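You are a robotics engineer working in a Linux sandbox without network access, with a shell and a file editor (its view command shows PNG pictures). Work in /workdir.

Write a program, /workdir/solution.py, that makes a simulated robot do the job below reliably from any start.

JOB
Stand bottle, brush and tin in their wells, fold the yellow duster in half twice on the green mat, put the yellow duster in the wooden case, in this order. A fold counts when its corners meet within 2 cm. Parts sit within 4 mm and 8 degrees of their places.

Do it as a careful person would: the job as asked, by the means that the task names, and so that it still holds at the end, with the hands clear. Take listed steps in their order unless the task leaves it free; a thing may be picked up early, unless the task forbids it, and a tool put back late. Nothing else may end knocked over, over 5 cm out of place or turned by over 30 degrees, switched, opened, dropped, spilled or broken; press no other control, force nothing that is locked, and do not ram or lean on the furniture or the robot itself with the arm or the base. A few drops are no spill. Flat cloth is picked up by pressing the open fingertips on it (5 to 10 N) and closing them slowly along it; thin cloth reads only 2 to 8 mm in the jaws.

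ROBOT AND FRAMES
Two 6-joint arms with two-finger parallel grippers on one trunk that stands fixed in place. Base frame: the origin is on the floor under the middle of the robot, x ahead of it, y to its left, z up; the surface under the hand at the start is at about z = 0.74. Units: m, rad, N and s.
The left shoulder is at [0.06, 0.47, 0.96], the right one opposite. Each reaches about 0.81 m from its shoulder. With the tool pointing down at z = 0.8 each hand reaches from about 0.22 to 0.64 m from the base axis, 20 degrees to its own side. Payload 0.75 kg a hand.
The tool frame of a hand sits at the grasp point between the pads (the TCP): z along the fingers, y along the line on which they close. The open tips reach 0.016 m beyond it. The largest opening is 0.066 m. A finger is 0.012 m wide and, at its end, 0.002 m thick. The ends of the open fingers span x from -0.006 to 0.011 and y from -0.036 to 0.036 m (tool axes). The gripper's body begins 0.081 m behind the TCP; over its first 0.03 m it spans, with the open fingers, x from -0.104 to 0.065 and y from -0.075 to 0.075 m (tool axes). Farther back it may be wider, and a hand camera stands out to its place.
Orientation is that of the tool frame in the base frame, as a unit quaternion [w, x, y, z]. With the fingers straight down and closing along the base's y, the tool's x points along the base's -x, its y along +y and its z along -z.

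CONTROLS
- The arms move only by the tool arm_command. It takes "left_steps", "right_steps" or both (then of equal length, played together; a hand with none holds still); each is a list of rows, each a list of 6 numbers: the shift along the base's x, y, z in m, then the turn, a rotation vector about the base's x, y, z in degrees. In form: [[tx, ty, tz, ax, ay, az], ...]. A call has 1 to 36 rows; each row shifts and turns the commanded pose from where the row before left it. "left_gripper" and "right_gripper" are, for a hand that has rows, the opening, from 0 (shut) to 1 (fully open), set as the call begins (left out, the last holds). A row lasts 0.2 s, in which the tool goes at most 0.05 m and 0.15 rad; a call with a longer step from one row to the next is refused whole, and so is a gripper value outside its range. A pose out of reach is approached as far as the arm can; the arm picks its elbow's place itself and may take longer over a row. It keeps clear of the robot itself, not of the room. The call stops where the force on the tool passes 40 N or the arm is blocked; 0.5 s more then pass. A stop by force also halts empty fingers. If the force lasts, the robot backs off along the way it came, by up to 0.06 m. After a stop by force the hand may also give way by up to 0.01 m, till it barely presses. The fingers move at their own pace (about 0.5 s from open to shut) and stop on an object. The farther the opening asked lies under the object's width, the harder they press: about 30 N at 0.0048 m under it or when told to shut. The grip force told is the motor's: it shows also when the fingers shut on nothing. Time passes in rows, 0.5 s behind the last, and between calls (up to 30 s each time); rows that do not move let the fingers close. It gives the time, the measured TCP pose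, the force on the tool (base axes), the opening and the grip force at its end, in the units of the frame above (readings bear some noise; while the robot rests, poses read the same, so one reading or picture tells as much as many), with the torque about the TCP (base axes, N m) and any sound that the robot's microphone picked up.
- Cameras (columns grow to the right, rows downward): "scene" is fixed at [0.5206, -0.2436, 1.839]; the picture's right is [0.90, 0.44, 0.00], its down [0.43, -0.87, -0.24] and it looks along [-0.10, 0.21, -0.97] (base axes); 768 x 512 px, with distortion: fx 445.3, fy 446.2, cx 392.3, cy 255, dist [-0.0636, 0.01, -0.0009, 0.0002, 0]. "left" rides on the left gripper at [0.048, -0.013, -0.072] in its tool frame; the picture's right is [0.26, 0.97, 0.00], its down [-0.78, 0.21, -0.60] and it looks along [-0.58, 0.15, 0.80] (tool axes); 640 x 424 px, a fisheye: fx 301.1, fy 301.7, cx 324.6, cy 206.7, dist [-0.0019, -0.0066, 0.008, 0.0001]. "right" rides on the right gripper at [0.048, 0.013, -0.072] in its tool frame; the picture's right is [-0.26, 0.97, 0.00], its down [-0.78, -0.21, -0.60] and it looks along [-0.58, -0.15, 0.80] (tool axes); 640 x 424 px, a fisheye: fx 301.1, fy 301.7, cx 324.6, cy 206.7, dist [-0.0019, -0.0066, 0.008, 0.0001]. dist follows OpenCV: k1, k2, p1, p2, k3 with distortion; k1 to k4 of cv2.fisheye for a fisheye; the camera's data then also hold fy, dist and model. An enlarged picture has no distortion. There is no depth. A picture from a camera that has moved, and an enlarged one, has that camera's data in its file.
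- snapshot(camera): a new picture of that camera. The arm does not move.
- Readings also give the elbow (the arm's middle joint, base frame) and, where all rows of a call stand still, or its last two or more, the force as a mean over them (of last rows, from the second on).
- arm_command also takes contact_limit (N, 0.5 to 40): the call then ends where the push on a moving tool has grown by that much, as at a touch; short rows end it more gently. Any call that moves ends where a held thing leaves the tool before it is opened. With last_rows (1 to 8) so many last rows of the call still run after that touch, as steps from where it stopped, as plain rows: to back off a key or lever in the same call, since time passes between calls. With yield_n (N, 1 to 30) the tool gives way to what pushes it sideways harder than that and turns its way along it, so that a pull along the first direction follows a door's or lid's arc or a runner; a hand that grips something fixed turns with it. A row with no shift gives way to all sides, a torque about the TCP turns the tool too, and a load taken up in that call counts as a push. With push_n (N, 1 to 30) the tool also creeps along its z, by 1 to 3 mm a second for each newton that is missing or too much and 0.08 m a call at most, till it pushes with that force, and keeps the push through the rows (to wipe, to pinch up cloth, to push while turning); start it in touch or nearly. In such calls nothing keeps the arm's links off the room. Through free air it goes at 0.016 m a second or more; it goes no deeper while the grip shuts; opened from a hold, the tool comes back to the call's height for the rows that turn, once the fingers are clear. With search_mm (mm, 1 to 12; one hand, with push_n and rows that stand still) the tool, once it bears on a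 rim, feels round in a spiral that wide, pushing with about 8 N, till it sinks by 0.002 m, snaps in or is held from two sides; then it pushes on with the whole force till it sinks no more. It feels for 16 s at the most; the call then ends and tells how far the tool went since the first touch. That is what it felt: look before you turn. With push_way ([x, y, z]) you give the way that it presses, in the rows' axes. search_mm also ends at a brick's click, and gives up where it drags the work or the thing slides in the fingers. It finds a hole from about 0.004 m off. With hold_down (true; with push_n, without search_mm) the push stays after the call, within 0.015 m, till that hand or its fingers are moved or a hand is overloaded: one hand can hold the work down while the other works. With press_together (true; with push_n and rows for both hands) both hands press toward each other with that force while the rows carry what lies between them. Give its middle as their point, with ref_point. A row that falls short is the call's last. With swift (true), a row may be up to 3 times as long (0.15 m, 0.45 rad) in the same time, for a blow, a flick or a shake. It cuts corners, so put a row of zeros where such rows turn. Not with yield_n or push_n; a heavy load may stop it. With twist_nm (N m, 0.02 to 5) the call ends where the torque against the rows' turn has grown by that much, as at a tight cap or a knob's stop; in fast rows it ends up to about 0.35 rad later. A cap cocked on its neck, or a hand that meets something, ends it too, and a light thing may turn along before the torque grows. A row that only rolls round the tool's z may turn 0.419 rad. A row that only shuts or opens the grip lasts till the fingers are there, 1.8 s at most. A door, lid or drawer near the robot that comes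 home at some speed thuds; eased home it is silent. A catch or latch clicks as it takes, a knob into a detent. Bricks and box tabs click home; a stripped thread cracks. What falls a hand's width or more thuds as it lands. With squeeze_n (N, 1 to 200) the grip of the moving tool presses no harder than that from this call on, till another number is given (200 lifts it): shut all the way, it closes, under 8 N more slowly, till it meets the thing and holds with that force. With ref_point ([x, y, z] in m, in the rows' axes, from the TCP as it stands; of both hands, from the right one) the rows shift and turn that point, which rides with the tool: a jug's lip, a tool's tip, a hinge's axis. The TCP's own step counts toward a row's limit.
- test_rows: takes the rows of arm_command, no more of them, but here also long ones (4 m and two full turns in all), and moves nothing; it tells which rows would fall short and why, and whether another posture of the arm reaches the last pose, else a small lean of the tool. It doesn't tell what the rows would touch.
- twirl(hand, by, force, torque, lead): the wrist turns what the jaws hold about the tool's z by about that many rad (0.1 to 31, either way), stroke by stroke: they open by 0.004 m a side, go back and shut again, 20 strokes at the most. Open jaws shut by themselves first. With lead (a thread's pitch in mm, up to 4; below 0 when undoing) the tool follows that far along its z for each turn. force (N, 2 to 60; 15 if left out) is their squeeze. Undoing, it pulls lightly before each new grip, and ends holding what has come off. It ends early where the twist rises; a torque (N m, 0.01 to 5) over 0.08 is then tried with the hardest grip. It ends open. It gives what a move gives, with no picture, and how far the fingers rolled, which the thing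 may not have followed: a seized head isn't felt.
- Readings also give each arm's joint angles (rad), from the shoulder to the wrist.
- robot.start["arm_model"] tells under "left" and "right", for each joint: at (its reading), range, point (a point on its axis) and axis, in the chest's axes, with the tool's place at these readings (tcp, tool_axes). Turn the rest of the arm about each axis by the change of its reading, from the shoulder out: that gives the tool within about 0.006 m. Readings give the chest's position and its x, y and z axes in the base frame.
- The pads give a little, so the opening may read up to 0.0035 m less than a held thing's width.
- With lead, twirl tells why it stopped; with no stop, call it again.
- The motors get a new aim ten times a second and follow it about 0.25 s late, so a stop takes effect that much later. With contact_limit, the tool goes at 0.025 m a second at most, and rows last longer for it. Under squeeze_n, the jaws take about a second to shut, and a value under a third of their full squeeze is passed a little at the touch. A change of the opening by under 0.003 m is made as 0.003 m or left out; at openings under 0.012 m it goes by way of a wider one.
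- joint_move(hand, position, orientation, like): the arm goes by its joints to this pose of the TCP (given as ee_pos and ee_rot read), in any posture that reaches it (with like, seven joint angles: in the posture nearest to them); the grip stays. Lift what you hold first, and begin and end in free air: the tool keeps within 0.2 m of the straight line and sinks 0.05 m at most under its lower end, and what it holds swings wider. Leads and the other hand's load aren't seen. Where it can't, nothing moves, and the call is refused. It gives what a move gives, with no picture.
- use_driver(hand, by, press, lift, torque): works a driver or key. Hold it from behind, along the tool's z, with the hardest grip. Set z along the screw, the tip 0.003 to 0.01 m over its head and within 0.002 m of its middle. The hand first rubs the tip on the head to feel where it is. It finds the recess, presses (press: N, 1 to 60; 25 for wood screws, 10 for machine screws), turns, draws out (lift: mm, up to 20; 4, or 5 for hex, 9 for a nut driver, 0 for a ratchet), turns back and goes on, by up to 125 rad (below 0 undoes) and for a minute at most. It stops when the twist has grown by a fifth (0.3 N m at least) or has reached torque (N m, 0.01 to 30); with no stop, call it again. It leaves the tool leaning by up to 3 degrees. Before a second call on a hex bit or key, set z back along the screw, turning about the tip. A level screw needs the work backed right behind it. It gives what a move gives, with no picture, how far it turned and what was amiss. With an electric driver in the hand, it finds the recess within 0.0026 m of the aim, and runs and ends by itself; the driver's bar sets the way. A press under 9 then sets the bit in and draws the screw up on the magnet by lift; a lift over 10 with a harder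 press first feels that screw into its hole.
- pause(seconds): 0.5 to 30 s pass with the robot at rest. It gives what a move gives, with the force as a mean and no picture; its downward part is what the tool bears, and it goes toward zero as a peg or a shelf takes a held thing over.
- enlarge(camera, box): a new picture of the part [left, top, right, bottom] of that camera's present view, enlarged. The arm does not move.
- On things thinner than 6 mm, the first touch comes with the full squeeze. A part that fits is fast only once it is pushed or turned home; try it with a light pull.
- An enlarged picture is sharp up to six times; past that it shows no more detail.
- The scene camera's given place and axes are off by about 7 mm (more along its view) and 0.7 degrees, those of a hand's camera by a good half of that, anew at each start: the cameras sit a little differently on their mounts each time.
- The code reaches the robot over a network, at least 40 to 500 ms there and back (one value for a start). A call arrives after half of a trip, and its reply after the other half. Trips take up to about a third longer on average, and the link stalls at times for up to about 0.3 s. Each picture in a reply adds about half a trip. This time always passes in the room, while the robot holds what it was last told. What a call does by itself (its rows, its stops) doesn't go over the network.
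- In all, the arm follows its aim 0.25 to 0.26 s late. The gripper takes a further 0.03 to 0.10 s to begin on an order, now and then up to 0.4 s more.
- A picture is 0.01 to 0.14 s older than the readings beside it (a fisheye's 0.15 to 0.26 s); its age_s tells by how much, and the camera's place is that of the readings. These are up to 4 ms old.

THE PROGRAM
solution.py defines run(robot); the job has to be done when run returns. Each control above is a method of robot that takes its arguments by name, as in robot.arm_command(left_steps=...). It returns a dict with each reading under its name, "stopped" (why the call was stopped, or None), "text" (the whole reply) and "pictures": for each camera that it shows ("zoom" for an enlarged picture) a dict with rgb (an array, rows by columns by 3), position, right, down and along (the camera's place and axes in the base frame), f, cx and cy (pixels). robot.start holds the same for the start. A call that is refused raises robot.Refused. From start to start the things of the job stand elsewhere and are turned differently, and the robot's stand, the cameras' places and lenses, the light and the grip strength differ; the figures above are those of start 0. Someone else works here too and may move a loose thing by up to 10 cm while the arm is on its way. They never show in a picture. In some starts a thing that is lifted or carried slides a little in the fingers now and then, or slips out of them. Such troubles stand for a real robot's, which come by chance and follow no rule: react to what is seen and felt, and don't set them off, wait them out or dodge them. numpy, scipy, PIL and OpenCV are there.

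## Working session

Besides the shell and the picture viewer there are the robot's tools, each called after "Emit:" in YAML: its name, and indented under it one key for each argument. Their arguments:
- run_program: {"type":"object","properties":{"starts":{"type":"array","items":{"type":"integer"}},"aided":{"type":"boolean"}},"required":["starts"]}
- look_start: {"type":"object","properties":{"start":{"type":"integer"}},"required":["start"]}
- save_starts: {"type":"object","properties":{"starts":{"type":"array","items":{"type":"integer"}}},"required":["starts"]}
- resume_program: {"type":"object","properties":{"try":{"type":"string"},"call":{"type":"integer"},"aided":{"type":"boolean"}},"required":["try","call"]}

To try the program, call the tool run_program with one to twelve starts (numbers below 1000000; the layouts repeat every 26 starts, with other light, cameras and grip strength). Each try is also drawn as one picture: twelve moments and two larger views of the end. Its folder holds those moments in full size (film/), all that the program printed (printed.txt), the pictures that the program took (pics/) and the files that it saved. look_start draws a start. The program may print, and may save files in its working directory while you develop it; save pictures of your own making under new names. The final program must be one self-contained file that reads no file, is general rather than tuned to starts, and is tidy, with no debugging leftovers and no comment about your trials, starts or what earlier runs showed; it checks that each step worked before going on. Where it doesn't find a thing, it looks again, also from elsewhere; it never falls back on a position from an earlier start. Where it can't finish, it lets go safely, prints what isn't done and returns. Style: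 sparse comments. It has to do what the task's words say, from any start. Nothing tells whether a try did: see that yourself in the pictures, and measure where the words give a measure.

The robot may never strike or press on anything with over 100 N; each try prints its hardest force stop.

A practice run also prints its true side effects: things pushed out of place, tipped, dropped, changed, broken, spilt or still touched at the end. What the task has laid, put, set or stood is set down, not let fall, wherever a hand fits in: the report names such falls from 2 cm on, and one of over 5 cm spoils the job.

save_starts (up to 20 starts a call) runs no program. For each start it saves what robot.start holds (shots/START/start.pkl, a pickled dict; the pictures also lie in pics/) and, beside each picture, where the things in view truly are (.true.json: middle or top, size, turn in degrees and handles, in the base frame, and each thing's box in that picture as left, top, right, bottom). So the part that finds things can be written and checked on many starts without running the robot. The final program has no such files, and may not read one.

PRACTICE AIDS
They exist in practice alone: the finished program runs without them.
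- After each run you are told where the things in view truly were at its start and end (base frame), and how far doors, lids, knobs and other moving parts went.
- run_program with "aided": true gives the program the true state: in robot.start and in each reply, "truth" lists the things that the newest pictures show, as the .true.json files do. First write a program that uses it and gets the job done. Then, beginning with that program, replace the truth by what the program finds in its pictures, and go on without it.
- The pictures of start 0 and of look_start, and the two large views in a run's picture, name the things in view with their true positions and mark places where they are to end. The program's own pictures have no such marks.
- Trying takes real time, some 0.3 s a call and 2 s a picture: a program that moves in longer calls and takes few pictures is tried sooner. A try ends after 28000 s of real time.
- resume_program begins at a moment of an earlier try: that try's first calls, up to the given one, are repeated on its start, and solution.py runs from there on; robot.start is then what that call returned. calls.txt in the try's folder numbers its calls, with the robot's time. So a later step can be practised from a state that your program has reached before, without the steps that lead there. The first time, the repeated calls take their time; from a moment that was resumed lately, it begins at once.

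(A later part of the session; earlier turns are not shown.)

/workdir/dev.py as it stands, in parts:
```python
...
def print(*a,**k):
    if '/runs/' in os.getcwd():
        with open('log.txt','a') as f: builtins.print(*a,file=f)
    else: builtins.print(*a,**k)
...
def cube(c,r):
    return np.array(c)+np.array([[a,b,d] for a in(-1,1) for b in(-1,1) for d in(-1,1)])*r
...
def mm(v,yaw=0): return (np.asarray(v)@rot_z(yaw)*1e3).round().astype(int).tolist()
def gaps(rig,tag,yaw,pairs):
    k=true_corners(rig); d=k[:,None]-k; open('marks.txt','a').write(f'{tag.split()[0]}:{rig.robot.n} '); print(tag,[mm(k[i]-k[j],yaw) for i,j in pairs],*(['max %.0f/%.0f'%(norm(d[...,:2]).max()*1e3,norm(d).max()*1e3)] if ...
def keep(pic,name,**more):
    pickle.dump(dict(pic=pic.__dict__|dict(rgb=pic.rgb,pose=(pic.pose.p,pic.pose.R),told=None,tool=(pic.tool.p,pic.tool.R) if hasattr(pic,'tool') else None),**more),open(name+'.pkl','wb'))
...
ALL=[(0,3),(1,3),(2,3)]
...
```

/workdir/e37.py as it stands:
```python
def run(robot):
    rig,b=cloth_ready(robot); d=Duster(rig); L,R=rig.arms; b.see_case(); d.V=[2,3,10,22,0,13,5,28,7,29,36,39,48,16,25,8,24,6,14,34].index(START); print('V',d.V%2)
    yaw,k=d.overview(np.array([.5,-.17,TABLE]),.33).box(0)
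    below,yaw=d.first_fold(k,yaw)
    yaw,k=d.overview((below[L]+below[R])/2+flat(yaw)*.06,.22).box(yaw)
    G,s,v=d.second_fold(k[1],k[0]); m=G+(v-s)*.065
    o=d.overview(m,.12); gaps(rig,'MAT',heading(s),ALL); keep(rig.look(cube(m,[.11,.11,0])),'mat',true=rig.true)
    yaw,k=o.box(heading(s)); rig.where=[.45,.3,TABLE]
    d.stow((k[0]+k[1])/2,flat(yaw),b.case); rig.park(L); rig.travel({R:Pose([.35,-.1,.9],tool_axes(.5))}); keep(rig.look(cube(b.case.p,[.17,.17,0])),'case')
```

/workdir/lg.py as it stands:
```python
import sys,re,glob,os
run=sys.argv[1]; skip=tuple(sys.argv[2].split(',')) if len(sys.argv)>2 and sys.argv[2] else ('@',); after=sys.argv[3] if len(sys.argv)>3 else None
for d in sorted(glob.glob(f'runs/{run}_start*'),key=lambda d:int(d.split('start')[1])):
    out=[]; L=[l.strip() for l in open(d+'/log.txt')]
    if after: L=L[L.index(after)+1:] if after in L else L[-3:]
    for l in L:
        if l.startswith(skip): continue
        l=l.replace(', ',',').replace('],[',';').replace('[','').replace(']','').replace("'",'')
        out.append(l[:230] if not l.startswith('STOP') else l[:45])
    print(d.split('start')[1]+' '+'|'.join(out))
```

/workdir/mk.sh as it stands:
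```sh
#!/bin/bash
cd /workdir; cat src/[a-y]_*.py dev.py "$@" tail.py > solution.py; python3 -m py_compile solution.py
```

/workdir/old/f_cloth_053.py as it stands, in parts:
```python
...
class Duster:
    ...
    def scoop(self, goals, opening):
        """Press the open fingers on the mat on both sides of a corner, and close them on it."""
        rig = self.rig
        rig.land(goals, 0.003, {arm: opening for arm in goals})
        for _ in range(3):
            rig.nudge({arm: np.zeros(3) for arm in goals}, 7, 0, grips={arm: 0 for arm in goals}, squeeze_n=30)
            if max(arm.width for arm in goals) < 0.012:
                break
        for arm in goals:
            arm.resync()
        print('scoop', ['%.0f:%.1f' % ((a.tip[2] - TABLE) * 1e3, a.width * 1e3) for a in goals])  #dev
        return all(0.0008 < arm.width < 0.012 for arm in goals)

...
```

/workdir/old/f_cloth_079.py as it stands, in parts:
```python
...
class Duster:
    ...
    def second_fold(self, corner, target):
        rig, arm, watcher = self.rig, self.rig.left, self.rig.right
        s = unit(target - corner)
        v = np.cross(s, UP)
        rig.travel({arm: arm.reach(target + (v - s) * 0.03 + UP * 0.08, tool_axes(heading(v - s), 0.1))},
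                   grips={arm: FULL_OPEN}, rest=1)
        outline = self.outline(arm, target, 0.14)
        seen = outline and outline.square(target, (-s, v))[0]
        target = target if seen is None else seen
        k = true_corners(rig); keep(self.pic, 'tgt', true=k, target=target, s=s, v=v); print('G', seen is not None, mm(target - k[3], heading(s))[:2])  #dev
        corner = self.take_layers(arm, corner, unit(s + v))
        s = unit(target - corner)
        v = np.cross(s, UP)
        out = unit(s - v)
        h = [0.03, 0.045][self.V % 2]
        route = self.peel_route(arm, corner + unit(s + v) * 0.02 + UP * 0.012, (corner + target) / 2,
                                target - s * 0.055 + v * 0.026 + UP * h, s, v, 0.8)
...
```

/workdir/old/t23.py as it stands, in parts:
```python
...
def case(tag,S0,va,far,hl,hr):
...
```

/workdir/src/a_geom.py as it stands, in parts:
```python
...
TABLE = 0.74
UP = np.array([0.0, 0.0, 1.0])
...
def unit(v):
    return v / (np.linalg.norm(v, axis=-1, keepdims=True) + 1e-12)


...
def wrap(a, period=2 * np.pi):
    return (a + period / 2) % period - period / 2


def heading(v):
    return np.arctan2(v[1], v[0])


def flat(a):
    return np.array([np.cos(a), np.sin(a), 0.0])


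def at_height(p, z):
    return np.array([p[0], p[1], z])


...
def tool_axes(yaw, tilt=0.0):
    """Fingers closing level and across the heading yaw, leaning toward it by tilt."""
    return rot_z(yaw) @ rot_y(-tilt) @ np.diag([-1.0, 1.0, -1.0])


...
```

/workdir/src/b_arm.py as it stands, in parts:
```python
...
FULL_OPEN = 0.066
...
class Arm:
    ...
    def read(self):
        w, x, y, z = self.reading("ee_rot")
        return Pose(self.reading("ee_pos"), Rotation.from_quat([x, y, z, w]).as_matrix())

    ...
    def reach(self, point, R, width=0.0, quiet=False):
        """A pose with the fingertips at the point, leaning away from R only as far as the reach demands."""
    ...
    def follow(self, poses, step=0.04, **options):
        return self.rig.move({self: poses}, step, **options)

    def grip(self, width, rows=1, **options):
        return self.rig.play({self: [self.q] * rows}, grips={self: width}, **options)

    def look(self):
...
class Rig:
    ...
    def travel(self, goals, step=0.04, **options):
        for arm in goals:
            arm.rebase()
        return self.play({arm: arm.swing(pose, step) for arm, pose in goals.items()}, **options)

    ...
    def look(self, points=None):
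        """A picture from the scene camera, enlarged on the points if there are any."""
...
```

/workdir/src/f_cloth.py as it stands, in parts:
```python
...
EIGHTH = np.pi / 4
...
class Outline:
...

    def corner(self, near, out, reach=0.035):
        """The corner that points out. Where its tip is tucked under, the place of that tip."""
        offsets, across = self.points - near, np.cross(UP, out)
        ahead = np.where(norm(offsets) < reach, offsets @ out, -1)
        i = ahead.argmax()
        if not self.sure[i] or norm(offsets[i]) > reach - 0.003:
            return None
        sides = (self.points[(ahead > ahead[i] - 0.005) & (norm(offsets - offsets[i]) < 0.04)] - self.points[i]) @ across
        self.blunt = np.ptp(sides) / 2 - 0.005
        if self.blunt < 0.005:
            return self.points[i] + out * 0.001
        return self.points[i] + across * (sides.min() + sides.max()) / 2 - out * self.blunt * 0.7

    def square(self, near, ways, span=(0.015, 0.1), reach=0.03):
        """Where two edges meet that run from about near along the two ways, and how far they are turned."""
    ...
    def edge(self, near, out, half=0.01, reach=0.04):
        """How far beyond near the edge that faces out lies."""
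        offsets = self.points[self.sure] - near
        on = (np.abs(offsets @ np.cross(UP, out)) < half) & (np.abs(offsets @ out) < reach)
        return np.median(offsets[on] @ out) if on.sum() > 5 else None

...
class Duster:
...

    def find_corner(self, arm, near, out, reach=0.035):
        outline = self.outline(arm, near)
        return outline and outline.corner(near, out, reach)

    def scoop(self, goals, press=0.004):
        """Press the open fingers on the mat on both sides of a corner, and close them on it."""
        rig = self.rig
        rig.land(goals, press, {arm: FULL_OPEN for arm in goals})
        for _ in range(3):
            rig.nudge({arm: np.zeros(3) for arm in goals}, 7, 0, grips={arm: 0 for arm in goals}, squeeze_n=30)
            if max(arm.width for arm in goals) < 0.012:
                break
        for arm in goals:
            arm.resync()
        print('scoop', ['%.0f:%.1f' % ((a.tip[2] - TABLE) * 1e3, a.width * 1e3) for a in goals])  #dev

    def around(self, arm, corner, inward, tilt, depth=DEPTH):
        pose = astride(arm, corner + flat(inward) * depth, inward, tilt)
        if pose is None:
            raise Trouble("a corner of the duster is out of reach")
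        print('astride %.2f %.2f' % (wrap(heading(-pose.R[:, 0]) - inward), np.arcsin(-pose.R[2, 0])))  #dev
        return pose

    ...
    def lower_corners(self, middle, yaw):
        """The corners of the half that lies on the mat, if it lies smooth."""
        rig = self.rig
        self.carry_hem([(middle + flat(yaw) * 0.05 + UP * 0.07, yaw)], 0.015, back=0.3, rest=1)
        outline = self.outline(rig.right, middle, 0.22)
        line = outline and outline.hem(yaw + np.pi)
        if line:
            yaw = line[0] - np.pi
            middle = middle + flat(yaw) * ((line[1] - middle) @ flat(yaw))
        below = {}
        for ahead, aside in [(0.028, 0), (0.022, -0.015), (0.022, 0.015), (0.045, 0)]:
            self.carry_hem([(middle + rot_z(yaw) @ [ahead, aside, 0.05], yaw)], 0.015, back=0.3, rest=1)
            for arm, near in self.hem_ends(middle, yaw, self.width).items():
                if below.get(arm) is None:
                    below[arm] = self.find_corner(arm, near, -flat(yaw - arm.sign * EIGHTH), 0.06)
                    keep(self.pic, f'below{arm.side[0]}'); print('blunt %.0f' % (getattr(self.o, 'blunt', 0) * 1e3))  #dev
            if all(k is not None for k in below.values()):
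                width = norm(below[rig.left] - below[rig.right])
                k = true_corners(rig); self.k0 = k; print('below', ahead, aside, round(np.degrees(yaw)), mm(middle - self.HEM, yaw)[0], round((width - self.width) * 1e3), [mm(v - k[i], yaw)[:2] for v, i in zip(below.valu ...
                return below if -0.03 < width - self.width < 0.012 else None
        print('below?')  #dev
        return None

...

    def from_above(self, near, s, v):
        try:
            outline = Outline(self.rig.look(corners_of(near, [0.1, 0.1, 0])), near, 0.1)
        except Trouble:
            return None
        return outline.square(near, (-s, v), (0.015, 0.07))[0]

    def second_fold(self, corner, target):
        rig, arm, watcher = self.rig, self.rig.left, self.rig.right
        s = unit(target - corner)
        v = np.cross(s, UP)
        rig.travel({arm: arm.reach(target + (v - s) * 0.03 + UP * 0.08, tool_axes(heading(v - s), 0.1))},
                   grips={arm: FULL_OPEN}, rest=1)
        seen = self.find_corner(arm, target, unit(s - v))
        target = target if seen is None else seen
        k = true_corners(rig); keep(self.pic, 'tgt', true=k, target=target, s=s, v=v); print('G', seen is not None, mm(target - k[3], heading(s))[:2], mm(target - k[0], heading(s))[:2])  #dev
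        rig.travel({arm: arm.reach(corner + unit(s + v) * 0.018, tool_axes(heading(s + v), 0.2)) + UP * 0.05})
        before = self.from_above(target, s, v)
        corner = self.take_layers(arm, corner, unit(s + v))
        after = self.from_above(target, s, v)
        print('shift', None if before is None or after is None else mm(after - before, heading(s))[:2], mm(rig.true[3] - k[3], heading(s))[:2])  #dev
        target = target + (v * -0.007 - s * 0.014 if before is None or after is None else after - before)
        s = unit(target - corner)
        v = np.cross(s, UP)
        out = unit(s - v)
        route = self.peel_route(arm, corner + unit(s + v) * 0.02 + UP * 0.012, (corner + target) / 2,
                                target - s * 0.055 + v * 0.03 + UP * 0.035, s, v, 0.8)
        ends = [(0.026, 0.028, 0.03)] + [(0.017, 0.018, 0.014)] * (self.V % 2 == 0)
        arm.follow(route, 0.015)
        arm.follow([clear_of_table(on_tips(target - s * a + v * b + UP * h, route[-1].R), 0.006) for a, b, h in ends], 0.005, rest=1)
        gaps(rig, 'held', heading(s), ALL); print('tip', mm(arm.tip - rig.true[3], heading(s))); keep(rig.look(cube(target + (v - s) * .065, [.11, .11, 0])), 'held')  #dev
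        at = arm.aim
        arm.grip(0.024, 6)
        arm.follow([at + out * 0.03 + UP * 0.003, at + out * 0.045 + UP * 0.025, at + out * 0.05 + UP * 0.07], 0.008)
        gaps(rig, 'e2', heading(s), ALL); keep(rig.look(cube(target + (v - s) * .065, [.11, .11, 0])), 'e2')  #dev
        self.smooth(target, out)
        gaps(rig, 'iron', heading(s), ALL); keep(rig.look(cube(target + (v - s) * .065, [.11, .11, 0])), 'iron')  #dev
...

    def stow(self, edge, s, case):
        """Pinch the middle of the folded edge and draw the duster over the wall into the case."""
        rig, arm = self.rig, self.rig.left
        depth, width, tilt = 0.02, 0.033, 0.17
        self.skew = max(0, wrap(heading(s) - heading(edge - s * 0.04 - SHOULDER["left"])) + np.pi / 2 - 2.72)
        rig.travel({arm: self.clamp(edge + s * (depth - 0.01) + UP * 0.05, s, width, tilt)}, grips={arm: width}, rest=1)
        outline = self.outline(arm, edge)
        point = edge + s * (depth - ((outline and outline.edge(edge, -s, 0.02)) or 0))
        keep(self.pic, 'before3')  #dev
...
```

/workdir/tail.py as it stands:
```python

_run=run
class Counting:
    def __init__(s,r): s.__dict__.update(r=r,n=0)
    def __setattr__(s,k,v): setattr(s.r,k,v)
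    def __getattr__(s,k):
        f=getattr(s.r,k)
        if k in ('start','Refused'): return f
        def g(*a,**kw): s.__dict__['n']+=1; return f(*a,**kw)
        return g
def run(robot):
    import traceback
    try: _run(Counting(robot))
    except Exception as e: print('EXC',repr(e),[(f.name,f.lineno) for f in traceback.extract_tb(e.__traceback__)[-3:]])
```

View /workdir/v/a.png

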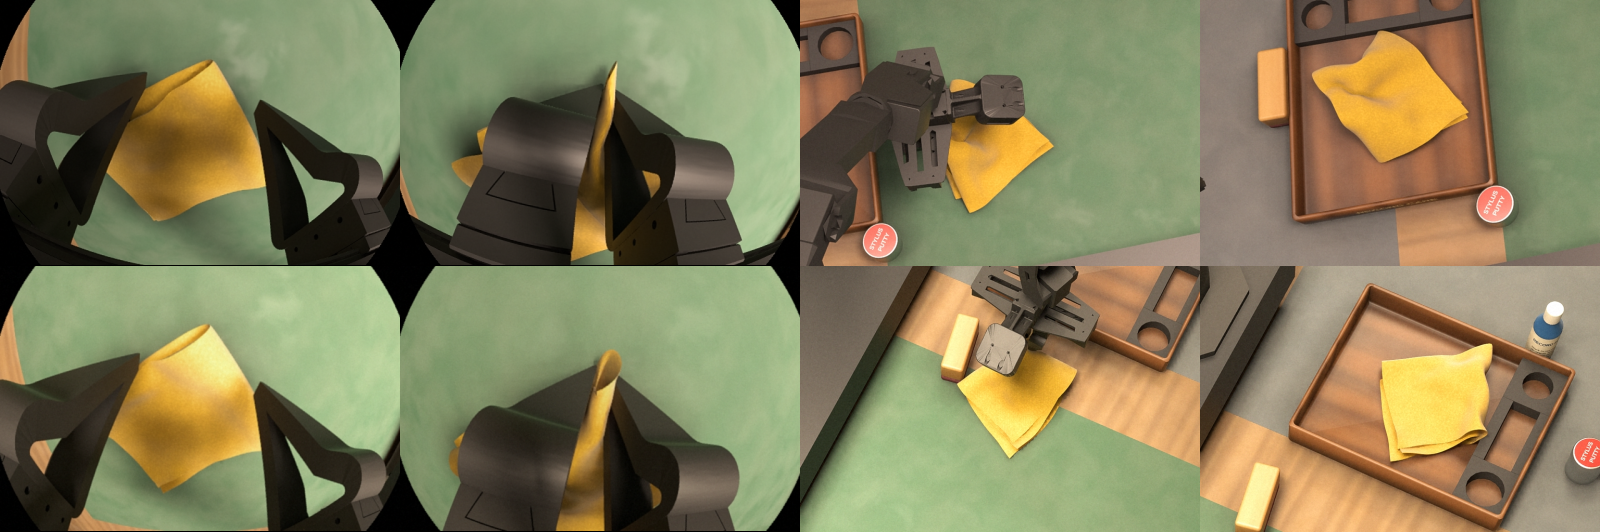

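```bash
cd /workdir && cp src/f_cloth.py old/f_cloth_082.py && python3 - <<'E'
s=open('src/f_cloth.py').read()
def rep(a,b):
    global s
    assert s.count(a)==1,(a,s.count(a)); s=s.replace(a,b)
rep("def corner(self, near, out, reach=0.035):","def corner(self, near, out, reach=0.035, tucked=False):")
rep("        if self.blunt < 0.005:","        if self.blunt < 0.005 or not tucked:")
rep("def find_corner(self, arm, near, out, reach=0.035):","def find_corner(self, arm, near, out, reach=0.035, tucked=False):")
rep("outline.corner(near, out, reach)","outline.corner(near, out, reach, tucked)")
rep("-flat(yaw - arm.sign * EIGHTH), 0.06)","-flat(yaw - arm.sign * EIGHTH), 0.06, True)")
rep("        seen = self.find_corner(arm, target, unit(s - v))\n","        outline = self.outline(arm, target, 0.14)\n        seen = outline and outline.square(target, (-s, v))[0]\n")
rep("        before = self.from_above(target, s, v)\n","        before = self.from_above(target, -s, v)\n        F = corner + v * 0.125; f0 = self.from_above(F, s, -v)  #dev\n")
rep("        after = self.from_above(target, s, v)\n","        after = self.from_above(target, -s, v)\n        f1 = self.from_above(F, s, -v); print('F', None if f0 is None or f1 is None else mm(f1 - f0, heading(s))[:2])  #dev\n")
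rep("def from_above(self, near, s, v):","def from_above(self, near, *ways):")
rep("outline.square(near, (-s, v), (0.015, 0.07))[0]","outline.square(near, ways, (0.015, 0.07))[0]")
rep("        target = target + (v * -0.007 - s * 0.014 if before is None or after is None else after - before)\n","        shift = v * -0.006 - s * 0.012 if before is None or after is None else after - before\n        target = target + shift\n")
rep("        ends = [(0.026, 0.028, 0.03)] + [(0.017, 0.018, 0.014)] * (self.V % 2 == 0)\n","        ends = [(0.008 - 1.5 * shift @ s, 0.038, 0.03)]\n")
rep("target - s * 0.055 + v * 0.03 + UP * 0.035","target - s * 0.055 + v * 0.038 + UP * 0.035")
a=s.index("    def stow(")
s=s[:a]+'''    def stow(self, k, yaw, case):
        """Pinch the folded side and draw the duster over the wall into the case."""
        rig, arm = self.rig, self.rig.left
        E = self.V % 2
        inward, point = (yaw + EIGHTH, k[1]) if E else (yaw, (k[0] + k[1]) / 2)
        rig.travel({arm: arm.reach(point + flat(inward) * 0.02 + UP * 0.05, tool_axes(inward, -0.2))}, grips={arm: FULL_OPEN}, rest=1)
        outline = self.outline(arm, point)
        keep(self.pic, 'before3')  #dev
        if E:
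            seen = outline and outline.corner(point, -flat(inward))
            pose = self.around(arm, point if seen is None else seen, inward, -0.2, 0.024)
            arm.follow([pose + UP * 0.04])
            self.scoop({arm: pose})
        else:
            point = point - flat(inward) * ((outline and outline.edge(point, -flat(inward), 0.025)) or 0)
            pose = self.around(arm, point, inward, 0, 0.007)
            arm.follow([pose + UP * 0.04], grips={arm: 0.048})
            self.scoop({arm: pose + UP * 0.003}, opening=0.048)
        keep(arm.look(), 'shut3'); gaps(rig, 'shut %.1f' % (arm.width * 1e3), yaw, ALL)  #dev
        at, facing, skew = at_height(arm.tip, TABLE), inward - np.pi, wrap(heading(np.cross(pose.R[:, 1], UP)) - inward, np.pi)
        held = lambda high: arm.reach(at + UP * high, tool_axes(facing + np.pi + skew))
        arm.follow([pose + UP * 0.012], 0.008, free=False)
        at = at + flat(facing) * 0.015
        arm.follow([held(0.03)], 0.008)
        way, middle, route = case.R[:, 1], case @ [-0.04 if E else -0.03, 0, 0], []
        while (at - middle) @ way < -0.17:
            lead = wrap(heading(middle + way * ((at - middle) @ way + 0.1) - at) - facing)
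            lead = -0.9 if lead > 1.2 else np.clip(lead, -0.9, 0.9)
            at, facing = at + flat(facing + lead) * 0.01, facing + 0.01 * np.sin(lead) / (0.1 if E else 0.09)
            route.append(held(0.03))
        arm.follow(route, 0.012, holding=True, rest=1); route = []
        gaps(rig, 'turned', facing + np.pi - EIGHTH * E, ALL); keep(rig.look(cube(arm.tip - way * .08, [.13, .13, 0])), 'turned')  #dev
        while (at - middle) @ way < (0.06 if E else 0.07):
            lead = 0.0 if not E or (at - middle) @ way < -0.01 else -0.4
            at, facing = at + flat(facing + lead) * 0.01, facing + 0.01 * np.sin(lead) / 0.1
            route.append(held(np.interp((at - middle) @ way, [-0.17, -0.14, 0.03, 0.07], [0.03, 0.04, 0.04, 0.025])))
        arm.follow(route + [held(0.012)], 0.012, holding=True, rest=1)
        arm.grip(0.02, 5)
        arm.follow([arm.aim + UP * 0.02, arm.aim + UP * 0.09], 0.01)
        gaps(rig, 'CASE', facing + np.pi - EIGHTH * E, ALL)  #dev
'''
rep("def scoop(self, goals, press=0.004):","def scoop(self, goals, press=0.004, opening=FULL_OPEN):")
rep("{arm: FULL_OPEN for arm in goals})\n        for _ in range(3):","{arm: opening for arm in goals})\n        for _ in range(3):")
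open('src/f_cloth.py','w').write(s)
s=open('e37.py').read()
s=s.replace("d.stow((k[0]+k[1])/2,flat(yaw),b.case)","d.stow(k,yaw,b.case)")
open('e37.py','w').write(s)
E
./mk.sh e37.py
```

```text
(no output)
```

Emit:
run_program:
  starts: [2,3,10,22,0,13,5,28,7,29,36,39]
  aided: true

```text
start 2: the program ran to its end; ended at 190 s after 124 calls; force stops 2, the hardest at 40 N; side effects: none; picture: runs/091_start2/film.png
truly, at the start (base frame, m): fluid bottle middle [0.62, 0.411, 0.782], turned -1.0 degrees; record brush middle [0.516, 0.405, 0.759], turned -2.0 degrees; putty tin middle [0.314, 0.382, 0.757], turned -145.0 degrees; yellow duster middle [0.555, -0.097, 0.74], its own corners [[0.384, 0.004, 0.741], [0.474, -0.271, 0.741], [0.717, -0.196, 0.741], [0.627, 0.078, 0.743]], 100% lying open; green mat top [0.435, 0.07, 0.74], turned 90.0 degrees; wooden case top [0.496, 0.21, 0.745], turned -90.0 degrees
truly, at the end (base frame, m): fluid bottle middle [0.621, 0.438, 0.782], turned -37.0 degrees; record brush middle [0.42, 0.642, 0.759], turned 0.0 degrees; putty tin middle [0.248, 0.418, 0.757], turned -34.0 degrees; yellow duster middle [0.349, 0.538, 0.75], its own corners [[0.409, 0.46, 0.749], [0.4, 0.457, 0.758], [0.416, 0.505, 0.751], [0.403, 0.475, 0.745]], 27% lying open; green mat top [0.435, 0.07, 0.74], turned 90.0 degrees; wooden case top [0.368, 0.521, 0.745], turned -90.0 degrees; wooden case middle [0.397, 0.522, 0.755], turned -90.0 degrees; scrap tray middle [0.49, -0.4, 0.752], turned -90.0 degrees

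start 3: the program ran to its end; ended at 216 s after 132 calls; force stops 2, the hardest at 40 N; side effects: none; picture: runs/091_start3/film.png
truly, at the start (base frame, m): fluid bottle middle [0.598, 0.371, 0.782], turned 158.0 degrees; record brush middle [0.685, 0.352, 0.759], turned 141.0 degrees; putty tin middle [0.308, 0.308, 0.757], turned 151.0 degrees; yellow duster middle [0.498, -0.175, 0.74], its own corners [[0.372, -0.02, 0.741], [0.362, -0.309, 0.741], [0.615, -0.323, 0.741], [0.625, -0.035, 0.743]], 100% lying open; green mat top [0.435, 0.02, 0.74], turned 90.0 degrees; wooden case top [0.496, 0.16, 0.745], turned -90.0 degrees
truly, at the end (base frame, m): fluid bottle middle [0.584, 0.501, 0.782], turned 40.0 degrees; record brush middle [0.685, 0.352, 0.759], turned 141.0 degrees; putty tin middle [0.271, 0.327, 0.757], turned -161.0 degrees; yellow duster middle [0.381, 0.53, 0.754], its own corners [[0.357, 0.436, 0.752], [0.348, 0.455, 0.757], [0.344, 0.461, 0.752], [0.371, 0.437, 0.746]], 25% lying open; green mat top [0.435, 0.02, 0.74], turned 90.0 degrees; wooden case top [0.366, 0.52, 0.745], turned -91.0 degrees; wooden case middle [0.395, 0.52, 0.755], turned -91.0 degrees; scrap tray middle [0.49, -0.45, 0.752], turned -90.0 degrees

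start 10: the program ran to its end; ended at 204 s after 124 calls; force stops 2, the hardest at 40 N; side effects: none; picture: runs/091_start10/film.png
truly, at the start (base frame, m): fluid bottle middle [0.644, 0.43, 0.782], turned 54.0 degrees; record brush middle [0.479, 0.422, 0.759], turned 15.0 degrees; putty tin middle [0.575, 0.385, 0.757], turned -39.0 degrees; yellow duster middle [0.55, -0.104, 0.74], its own corners [[0.44, 0.063, 0.741], [0.401, -0.224, 0.741], [0.651, -0.264, 0.741], [0.691, 0.022, 0.743]], 100% lying open; green mat top [0.435, 0.07, 0.74], turned 90.0 degrees; wooden case top [0.496, 0.21, 0.745], turned -90.0 degrees; wooden case middle [0.525, 0.21, 0.755], turned -90.0 degrees
truly, at the end (base frame, m): fluid bottle middle [0.644, 0.43, 0.782], turned 54.0 degrees; record brush middle [0.405, 0.65, 0.759], turned -21.0 degrees; putty tin middle [0.536, 0.635, 0.757], turned 165.0 degrees; yellow duster middle [0.356, 0.533, 0.75], its own corners [[0.421, 0.452, 0.75], [0.399, 0.466, 0.762], [0.386, 0.483, 0.752], [0.417, 0.47, 0.746]], 27% lying open; green mat top [0.435, 0.07, 0.74], turned 90.0 degrees; wooden case top [0.374, 0.515, 0.745], turned -92.0 degrees; wooden case middle [0.403, 0.514, 0.755], turned -92.0 degrees; scrap tray middle [0.49, -0.4, 0.752], turned -90.0 degrees

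start 22: the program ran to its end; ended at 196 s after 123 calls; force stops 0; side effects: none; picture: runs/091_start22/film.png
truly, at the start (base frame, m): fluid bottle middle [0.701, 0.239, 0.782], turned -169.0 degrees; record brush middle [0.372, 0.361, 0.759], turned 133.0 degrees; putty tin middle [0.455, 0.34, 0.757], turned 44.0 degrees; yellow duster middle [0.549, -0.145, 0.74], its own corners [[0.435, 0.018, 0.741], [0.403, -0.27, 0.741], [0.655, -0.303, 0.741], [0.686, -0.015, 0.743]], 100% lying open; green mat top [0.435, 0.02, 0.74], turned 90.0 degrees; wooden case top [0.496, 0.16, 0.745], turned -90.0 degrees; wooden case middle [0.525, 0.16, 0.755], turned -90.0 degrees
truly, at the end (base frame, m): fluid bottle middle [0.701, 0.239, 0.782], turned -169.0 degrees; record brush middle [0.255, 0.591, 0.759], turned -104.0 degrees; putty tin middle [0.365, 0.666, 0.757], turned 8.0 degrees; yellow duster middle [0.429, 0.566, 0.76], its own corners [[0.413, 0.469, 0.749], [0.398, 0.498, 0.755], [0.394, 0.508, 0.75], [0.411, 0.469, 0.746]], 27% lying open; green mat top [0.435, 0.02, 0.74], turned 90.0 degrees; wooden case top [0.377, 0.518, 0.745], turned -91.0 degrees; wooden case middle [0.406, 0.518, 0.755], turned -91.0 degrees; scrap tray middle [0.49, -0.45, 0.752], turned -90.0 degrees

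start 0: the program ran to its end; ended at 218 s after 124 calls; force stops 1, the hardest at 40 N; side effects: none; picture: runs/091_start0/film.png
truly, at the start (base frame, m): fluid bottle middle [0.514, 0.292, 0.782], turned -84.0 degrees; record brush middle [0.303, 0.301, 0.759], turned 68.0 degrees; putty tin middle [0.591, 0.306, 0.757], turned -131.0 degrees; yellow duster middle [0.525, -0.204, 0.74], its own corners [[0.407, -0.043, 0.741], [0.382, -0.331, 0.741], [0.634, -0.359, 0.741], [0.659, -0.071, 0.743]], 100% lying open; green mat top [0.435, -0.03, 0.74], turned 90.0 degrees; wooden case top [0.496, 0.11, 0.745], turned -90.0 degrees; wooden case middle [0.525, 0.11, 0.755], turned -90.0 degrees
truly, at the end (base frame, m): fluid bottle middle [0.466, 0.648, 0.782], turned 43.0 degrees; record brush middle [0.261, 0.328, 0.759], turned 102.0 degrees; putty tin middle [0.568, 0.532, 0.757], turned 90.0 degrees; yellow duster middle [0.329, 0.538, 0.751], its own corners [[0.396, 0.472, 0.751], [0.379, 0.456, 0.75], [0.391, 0.496, 0.75], [0.389, 0.479, 0.746]], 25% lying open; green mat top [0.435, -0.03, 0.74], turned 90.0 degrees; wooden case top [0.355, 0.529, 0.745], turned -91.0 degrees; wooden case middle [0.384, 0.529, 0.755], turned -91.0 degrees

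start 13: the program ran to its end; ended at 265 s after 132 calls; force stops 1, the hardest at 40 N; side effects: none; picture: runs/091_start13/film.png
truly, at the start (base frame, m): fluid bottle middle [0.661, 0.303, 0.782], turned -94.0 degrees; record brush middle [0.467, 0.367, 0.759], turned -27.0 degrees; putty tin middle [0.346, 0.286, 0.757], turned -169.0 degrees; yellow duster middle [0.499, -0.167, 0.74], its own corners [[0.367, -0.018, 0.741], [0.369, -0.307, 0.741], [0.622, -0.31, 0.741], [0.62, -0.021, 0.743]], 100% lying open; green mat top [0.435, 0.02, 0.74], turned 90.0 degrees; wooden case top [0.496, 0.16, 0.745], turned -90.0 degrees; wooden case middle [0.525, 0.16, 0.755], turned -90.0 degrees
truly, at the end (base frame, m): fluid bottle middle [0.661, 0.303, 0.782], turned -94.0 degrees; record brush middle [0.383, 0.66, 0.759], turned -22.0 degrees; putty tin middle [0.276, 0.325, 0.757], turned -53.0 degrees; yellow duster middle [0.397, 0.523, 0.756], its own corners [[0.385, 0.421, 0.748], [0.391, 0.449, 0.763], [0.381, 0.453, 0.751], [0.39, 0.423, 0.746]], 24% lying open; green mat top [0.435, 0.02, 0.74], turned 90.0 degrees; wooden case top [0.371, 0.517, 0.745], turned -91.0 degrees; wooden case middle [0.4, 0.516, 0.755], turned -91.0 degrees; scrap tray middle [0.49, -0.45, 0.752], turned -90.0 degrees

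start 5: the program ran to its end; ended at 233 s after 124 calls; force stops 1, the hardest at 40 N; side effects: none; picture: runs/091_start5/film.png
truly, at the start (base frame, m): fluid bottle middle [0.699, 0.239, 0.782], turned 128.0 degrees; record brush middle [0.219, 0.2, 0.759], turned -72.0 degrees; putty tin middle [0.565, 0.284, 0.757], turned -22.0 degrees; yellow duster middle [0.568, -0.205, 0.74], its own corners [[0.402, -0.096, 0.741], [0.479, -0.374, 0.741], [0.725, -0.312, 0.741], [0.648, -0.034, 0.743]], 100% lying open; green mat top [0.435, -0.03, 0.74], turned 90.0 degrees; wooden case top [0.496, 0.11, 0.745], turned -90.0 degrees; wooden case middle [0.525, 0.11, 0.755], turned -90.0 degrees
truly, at the end (base frame, m): fluid bottle middle [0.699, 0.239, 0.782], turned 128.0 degrees; record brush middle [0.219, 0.2, 0.759], turned -72.0 degrees; putty tin middle [0.522, 0.643, 0.757], turned 170.0 degrees; yellow duster middle [0.366, 0.536, 0.75], its own corners [[0.418, 0.465, 0.749], [0.43, 0.467, 0.752], [0.435, 0.475, 0.751], [0.415, 0.47, 0.746]], 27% lying open; green mat top [0.435, -0.03, 0.74], turned 90.0 degrees; wooden case top [0.372, 0.521, 0.745], turned -91.0 degrees; wooden case middle [0.401, 0.521, 0.755], turned -91.0 degrees

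start 28: the program ran to its end; ended at 194 s after 127 calls; force stops 1, the hardest at 40 N; side effects: none; picture: runs/091_start28/film.png
truly, at the start (base frame, m): fluid bottle middle [0.62, 0.411, 0.782], turned -1.0 degrees; record brush middle [0.516, 0.405, 0.759], turned -2.0 degrees; putty tin middle [0.314, 0.382, 0.757], turned -145.0 degrees; yellow duster middle [0.555, -0.097, 0.74], its own corners [[0.384, 0.004, 0.741], [0.474, -0.27, 0.741], [0.717, -0.196, 0.741], [0.627, 0.078, 0.743]], 100% lying open; green mat top [0.435, 0.07, 0.74], turned 90.0 degrees; wooden case top [0.496, 0.21, 0.745], turned -90.0 degrees; wooden case middle [0.525, 0.21, 0.755], turned -90.0 degrees
truly, at the end (base frame, m): fluid bottle middle [0.619, 0.439, 0.782], turned -38.0 degrees; record brush middle [0.418, 0.641, 0.759], turned 0.0 degrees; putty tin middle [0.245, 0.418, 0.757], turned -34.0 degrees; yellow duster middle [0.382, 0.528, 0.759], its own corners [[0.365, 0.447, 0.747], [0.331, 0.455, 0.75], [0.379, 0.449, 0.746], [0.346, 0.448, 0.746]], 22% lying open; green mat top [0.435, 0.07, 0.74], turned 90.0 degrees; wooden case top [0.365, 0.521, 0.745], turned -90.0 degrees; wooden case middle [0.394, 0.521, 0.755], turned -90.0 degrees; scrap tray middle [0.49, -0.4, 0.752], turned -90.0 degrees

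start 7: the program ran to its end; ended at 193 s after 124 calls; force stops 1, the hardest at 40 N; side effects: none; picture: runs/091_start7/film.png
truly, at the start (base frame, m): fluid bottle middle [0.598, 0.258, 0.782], turned -57.0 degrees; record brush middle [0.428, 0.308, 0.759], turned -35.0 degrees; putty tin middle [0.57, 0.319, 0.757], turned -83.0 degrees; yellow duster middle [0.516, -0.206, 0.74], its own corners [[0.422, -0.03, 0.741], [0.356, -0.311, 0.741], [0.602, -0.375, 0.741], [0.668, -0.093, 0.743]], 100% lying open; green mat top [0.435, -0.03, 0.74], turned 90.0 degrees; wooden case top [0.496, 0.11, 0.745], turned -90.0 degrees; wooden case middle [0.525, 0.11, 0.755], turned -90.0 degrees
truly, at the end (base frame, m): fluid bottle middle [0.584, 0.496, 0.782], turned 84.0 degrees; putty tin middle [0.521, 0.646, 0.757], turned 148.0 degrees; yellow duster middle [0.334, 0.539, 0.75], its own corners [[0.401, 0.462, 0.749], [0.382, 0.462, 0.761], [0.376, 0.493, 0.75], [0.395, 0.476, 0.746]], 27% lying open; green mat top [0.435, -0.03, 0.74], turned 90.0 degrees; wooden case top [0.366, 0.524, 0.745], turned -91.0 degrees; wooden case middle [0.395, 0.524, 0.755], turned -91.0 degrees

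start 29: the program ran to its end; ended at 205 s after 126 calls; force stops 2, the hardest at 40 N; side effects: none; picture: runs/091_start29/film.png
truly, at the start (base frame, m): fluid bottle middle [0.598, 0.371, 0.782], turned 158.0 degrees; record brush middle [0.685, 0.352, 0.759], turned 141.0 degrees; putty tin middle [0.308, 0.308, 0.757], turned 151.0 degrees; yellow duster middle [0.498, -0.175, 0.74], its own corners [[0.372, -0.02, 0.741], [0.362, -0.309, 0.741], [0.615, -0.323, 0.741], [0.625, -0.035, 0.743]], 100% lying open; green mat top [0.435, 0.02, 0.74], turned 90.0 degrees; wooden case top [0.496, 0.16, 0.745], turned -90.0 degrees
truly, at the end (base frame, m): fluid bottle middle [0.584, 0.506, 0.782], turned 36.0 degrees; record brush middle [0.685, 0.352, 0.759], turned 141.0 degrees; putty tin middle [0.273, 0.326, 0.757], turned -160.0 degrees; yellow duster middle [0.399, 0.558, 0.755], its own corners [[0.342, 0.487, 0.746], [0.329, 0.501, 0.754], [0.347, 0.495, 0.75], [0.348, 0.488, 0.746]], 24% lying open; green mat top [0.435, 0.02, 0.74], turned 90.0 degrees; wooden case top [0.365, 0.52, 0.745], turned -91.0 degrees; wooden case middle [0.394, 0.52, 0.755], turned -91.0 degrees; scrap tray middle [0.49, -0.45, 0.752], turned -90.0 degrees

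start 36: the program ran to its end; ended at 216 s after 125 calls; force stops 0; side effects: none; picture: runs/091_start36/film.png
truly, at the start (base frame, m): fluid bottle middle [0.644, 0.43, 0.782], turned 54.0 degrees; record brush middle [0.479, 0.422, 0.759], turned 15.0 degrees; putty tin middle [0.575, 0.385, 0.757], turned -39.0 degrees; yellow duster middle [0.55, -0.104, 0.74], its own corners [[0.44, 0.063, 0.741], [0.401, -0.224, 0.741], [0.651, -0.264, 0.741], [0.691, 0.022, 0.743]], 100% lying open; green mat top [0.435, 0.07, 0.74], turned 90.0 degrees; wooden case top [0.496, 0.21, 0.745], turned -90.0 degrees; wooden case middle [0.525, 0.21, 0.755], turned -90.0 degrees
truly, at the end (base frame, m): fluid bottle middle [0.644, 0.43, 0.782], turned 54.0 degrees; record brush middle [0.403, 0.649, 0.759], turned -21.0 degrees; putty tin middle [0.535, 0.635, 0.757], turned 161.0 degrees; yellow duster middle [0.363, 0.528, 0.75], its own corners [[0.421, 0.469, 0.746], [0.414, 0.442, 0.753], [0.43, 0.478, 0.75], [0.419, 0.468, 0.746]], 27% lying open; green mat top [0.435, 0.07, 0.74], turned 90.0 degrees; wooden case top [0.374, 0.514, 0.745], turned -92.0 degrees; wooden case middle [0.403, 0.513, 0.755], turned -92.0 degrees; scrap tray middle [0.49, -0.4, 0.752], turned -90.0 degrees

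start 39: the program ran to its end; ended at 189 s after 124 calls; force stops 2, the hardest at 40 N; side effects: none; picture: runs/091_start39/film.png
truly, at the start (base frame, m): fluid bottle middle [0.661, 0.303, 0.782], turned -94.0 degrees; record brush middle [0.467, 0.367, 0.759], turned -27.0 degrees; putty tin middle [0.346, 0.286, 0.757], turned -169.0 degrees; yellow duster middle [0.499, -0.167, 0.74], its own corners [[0.367, -0.018, 0.741], [0.369, -0.307, 0.741], [0.622, -0.31, 0.741], [0.62, -0.021, 0.743]], 100% lying open; green mat top [0.435, 0.02, 0.74], turned 90.0 degrees; wooden case top [0.496, 0.16, 0.745], turned -90.0 degrees; wooden case middle [0.525, 0.16, 0.755], turned -90.0 degrees
truly, at the end (base frame, m): fluid bottle middle [0.661, 0.303, 0.782], turned -94.0 degrees; record brush middle [0.385, 0.66, 0.759], turned -22.0 degrees; putty tin middle [0.281, 0.322, 0.757], turned -60.0 degrees; yellow duster middle [0.4, 0.525, 0.757], its own corners [[0.38, 0.426, 0.749], [0.376, 0.449, 0.757], [0.381, 0.461, 0.752], [0.38, 0.432, 0.746]], 22% lying open; green mat top [0.435, 0.02, 0.74], turned 90.0 degrees; wooden case top [0.371, 0.517, 0.745], turned -91.0 degrees; wooden case middle [0.4, 0.516, 0.755], turned -91.0 degrees; scrap tray middle [0.49, -0.45, 0.752], turned -90.0 degrees
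```

```bash
cd /workdir && python3 lg.py 091 wall,case,at,off,moved,land,astride,scoop,STOP,below,own,h1,stair,dep,up2,out,pin,held,blunt,e2,iron,G
```

```text
0 V 0|e1 -3,-5,14;-2,2,2|F -4,14|shift -7,3 -7,3|tip -16,-50,30|MAT -1,11,3;16,0,3;11,-3,4 max 20/20|shut 7.4 0,9,4;12,-1,8;-5,3,12 max 18/18|turned 3,9,4;12,-1,7;-21,5,8 max 33/33|CASE 8,6,5;22,-12,4;-17,4,4 max 42/42
2 V 0|e1 -3,-6,3;6,4,1|F None|shift -10,5 -10,5|tip -24,-42,34|MAT 3,10,2;9,1,7;0,-4,6 max 15/15|shut 2.7 2,9,2;8,-2,11;-18,-8,8 max 27/27|turned 5,9,1;11,-2,8;-16,-8,5 max 28/28|CASE 16,4,4;18,-5,13;-28,16,6 max 51/51
3 V 1|e1 4,0,11;-3,12,4|F None|shift -6,2 -5,3|tip -12,-39,33|MAT 5,-1,4;10,-9,11;6,-20,7 max 21/22|shut 3.3 9,-1,6;7,-16,16;7,-26,8 max 27/28|turned 6,1,4;7,-14,8;10,-28,2 max 30/30|CASE 13,-5,6;14,-26,11;15,-33,6 max 36/37
5 V 0|e1 -4,-12,10;-3,7,4|F None|shift -15,7 -15,8|tip -35,-38,34|MAT -3,5,1;2,16,7;-6,13,7 max 16/18|shut 3.1 -3,5,2;2,14,11;-12,17,11 max 21/23|turned -1,5,2;2,14,10;-12,16,8 max 20/22|CASE 5,3,3;3,15,6;-6,20,5 max 21/21
7 V 0|e1 -4,-5,11;-1,6,2|F None|shift -6,3 -5,2|tip -21,-39,32|MAT 3,7,3;3,-7,10;-7,-10,8 max 20/21|shut 2.0 6,8,3;6,-9,13;-15,-14,7 max 30/31|turned 8,7,3;7,-10,13;-23,-17,3 max 40/40|CASE 15,4,3;12,-15,15;-19,-17,4 max 40/40
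10 V 0|e1 -2,-4,5;0,8,2|F -6,7|shift -6,1 -6,2|tip -10,-33,37|MAT 6,6,3;-17,-24,18;-5,-27,17 max 37/40|shut 7.4 8,6,2;-12,-23,18;-11,-30,14 max 41/43|turned 11,4,2;-5,-22,16;-17,-31,5 max 45/45|CASE 18,2,4;2,-18,16;-16,-30,6 max 47/47
13 V 1|e1 0,2,2;-5,15,6|F None|shift -5,3 -5,3|tip -26,-32,31|MAT 11,4,1;-5,-1,10;-7,-5,9 max 20/22|shut 2.7 13,1,1;-3,-7,15;-2,-12,11 max 21/23|turned 8,4,2;-10,-13,12;-13,-22,7 max 34/34|CASE 5,0,2;-13,-23,17;-5,-31,5 max 32/32
22 V 1|e1 1,2,2;-7,12,2|F -7,10|shift -14,8 -14,8|tip -31,-31,27|MAT 1,10,0;4,-2,6;1,-9,6 max 18/19|shut 2.5 7,4,0;7,-10,10;4,-14,10 max 18/21|turned -2,3,2;0,-16,9;-1,-28,4 max 31/31|CASE -3,0,3;0,-29,6;-2,-40,4 max 40/40
28 V 1|e1 2,-10,3;14,1,6|F None|shift -6,4 -7,4|tip -18,-39,34|MAT -9,6,1;20,-10,6;7,-4,8 max 33/33|shut 2.9 -8,6,1;23,-15,5;9,-2,5 max 37/38|turned -13,9,0;18,-13,5;-27,1,0 max 47/47|CASE -17,9,1;11,-12,4;-31,12,0 max 48/49
29 V 1|e1 0,-6,9;1,7,5|F None|shift -14,6 -14,6|tip -23,-39,36|MAT 0,5,0;15,-4,2;10,-8,3 max 18/18|shut 4.3 3,4,1;16,-3,8;3,1,9 max 16/18|turned 2,3,1;16,-6,2;0,-3,2 max 18/18|CASE 6,-1,0;14,-18,8;-1,-7,4 max 23/24
36 V 0|e1 -1,-12,3;-1,3,8|F -3,17|shift -9,5 -8,5|tip -15,-34,32|MAT -12,8,0;8,5,7;2,-4,4 max 21/22|shut 2.0 -6,8,0;14,0,7;-6,8,8 max 22/23|turned -5,5,0;16,1,6;-10,7,8 max 27/27|CASE -1,2,0;26,-5,7;-10,11,4 max 39/40
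39 V 1|e1 -5,-4,4;-1,7,2|F None|shift -13,6 -12,5|tip -24,-34,34|MAT 5,7,2;-1,-3,11;-10,-12,6 max 24/25|shut 2.9 10,4,2;-1,-5,14;-10,-10,9 max 25/26|turned 3,4,2;-12,-7,5;-24,-19,4 max 35/35|CASE 2,6,3;-2,-17,11;-11,-27,6 max 35/35
```

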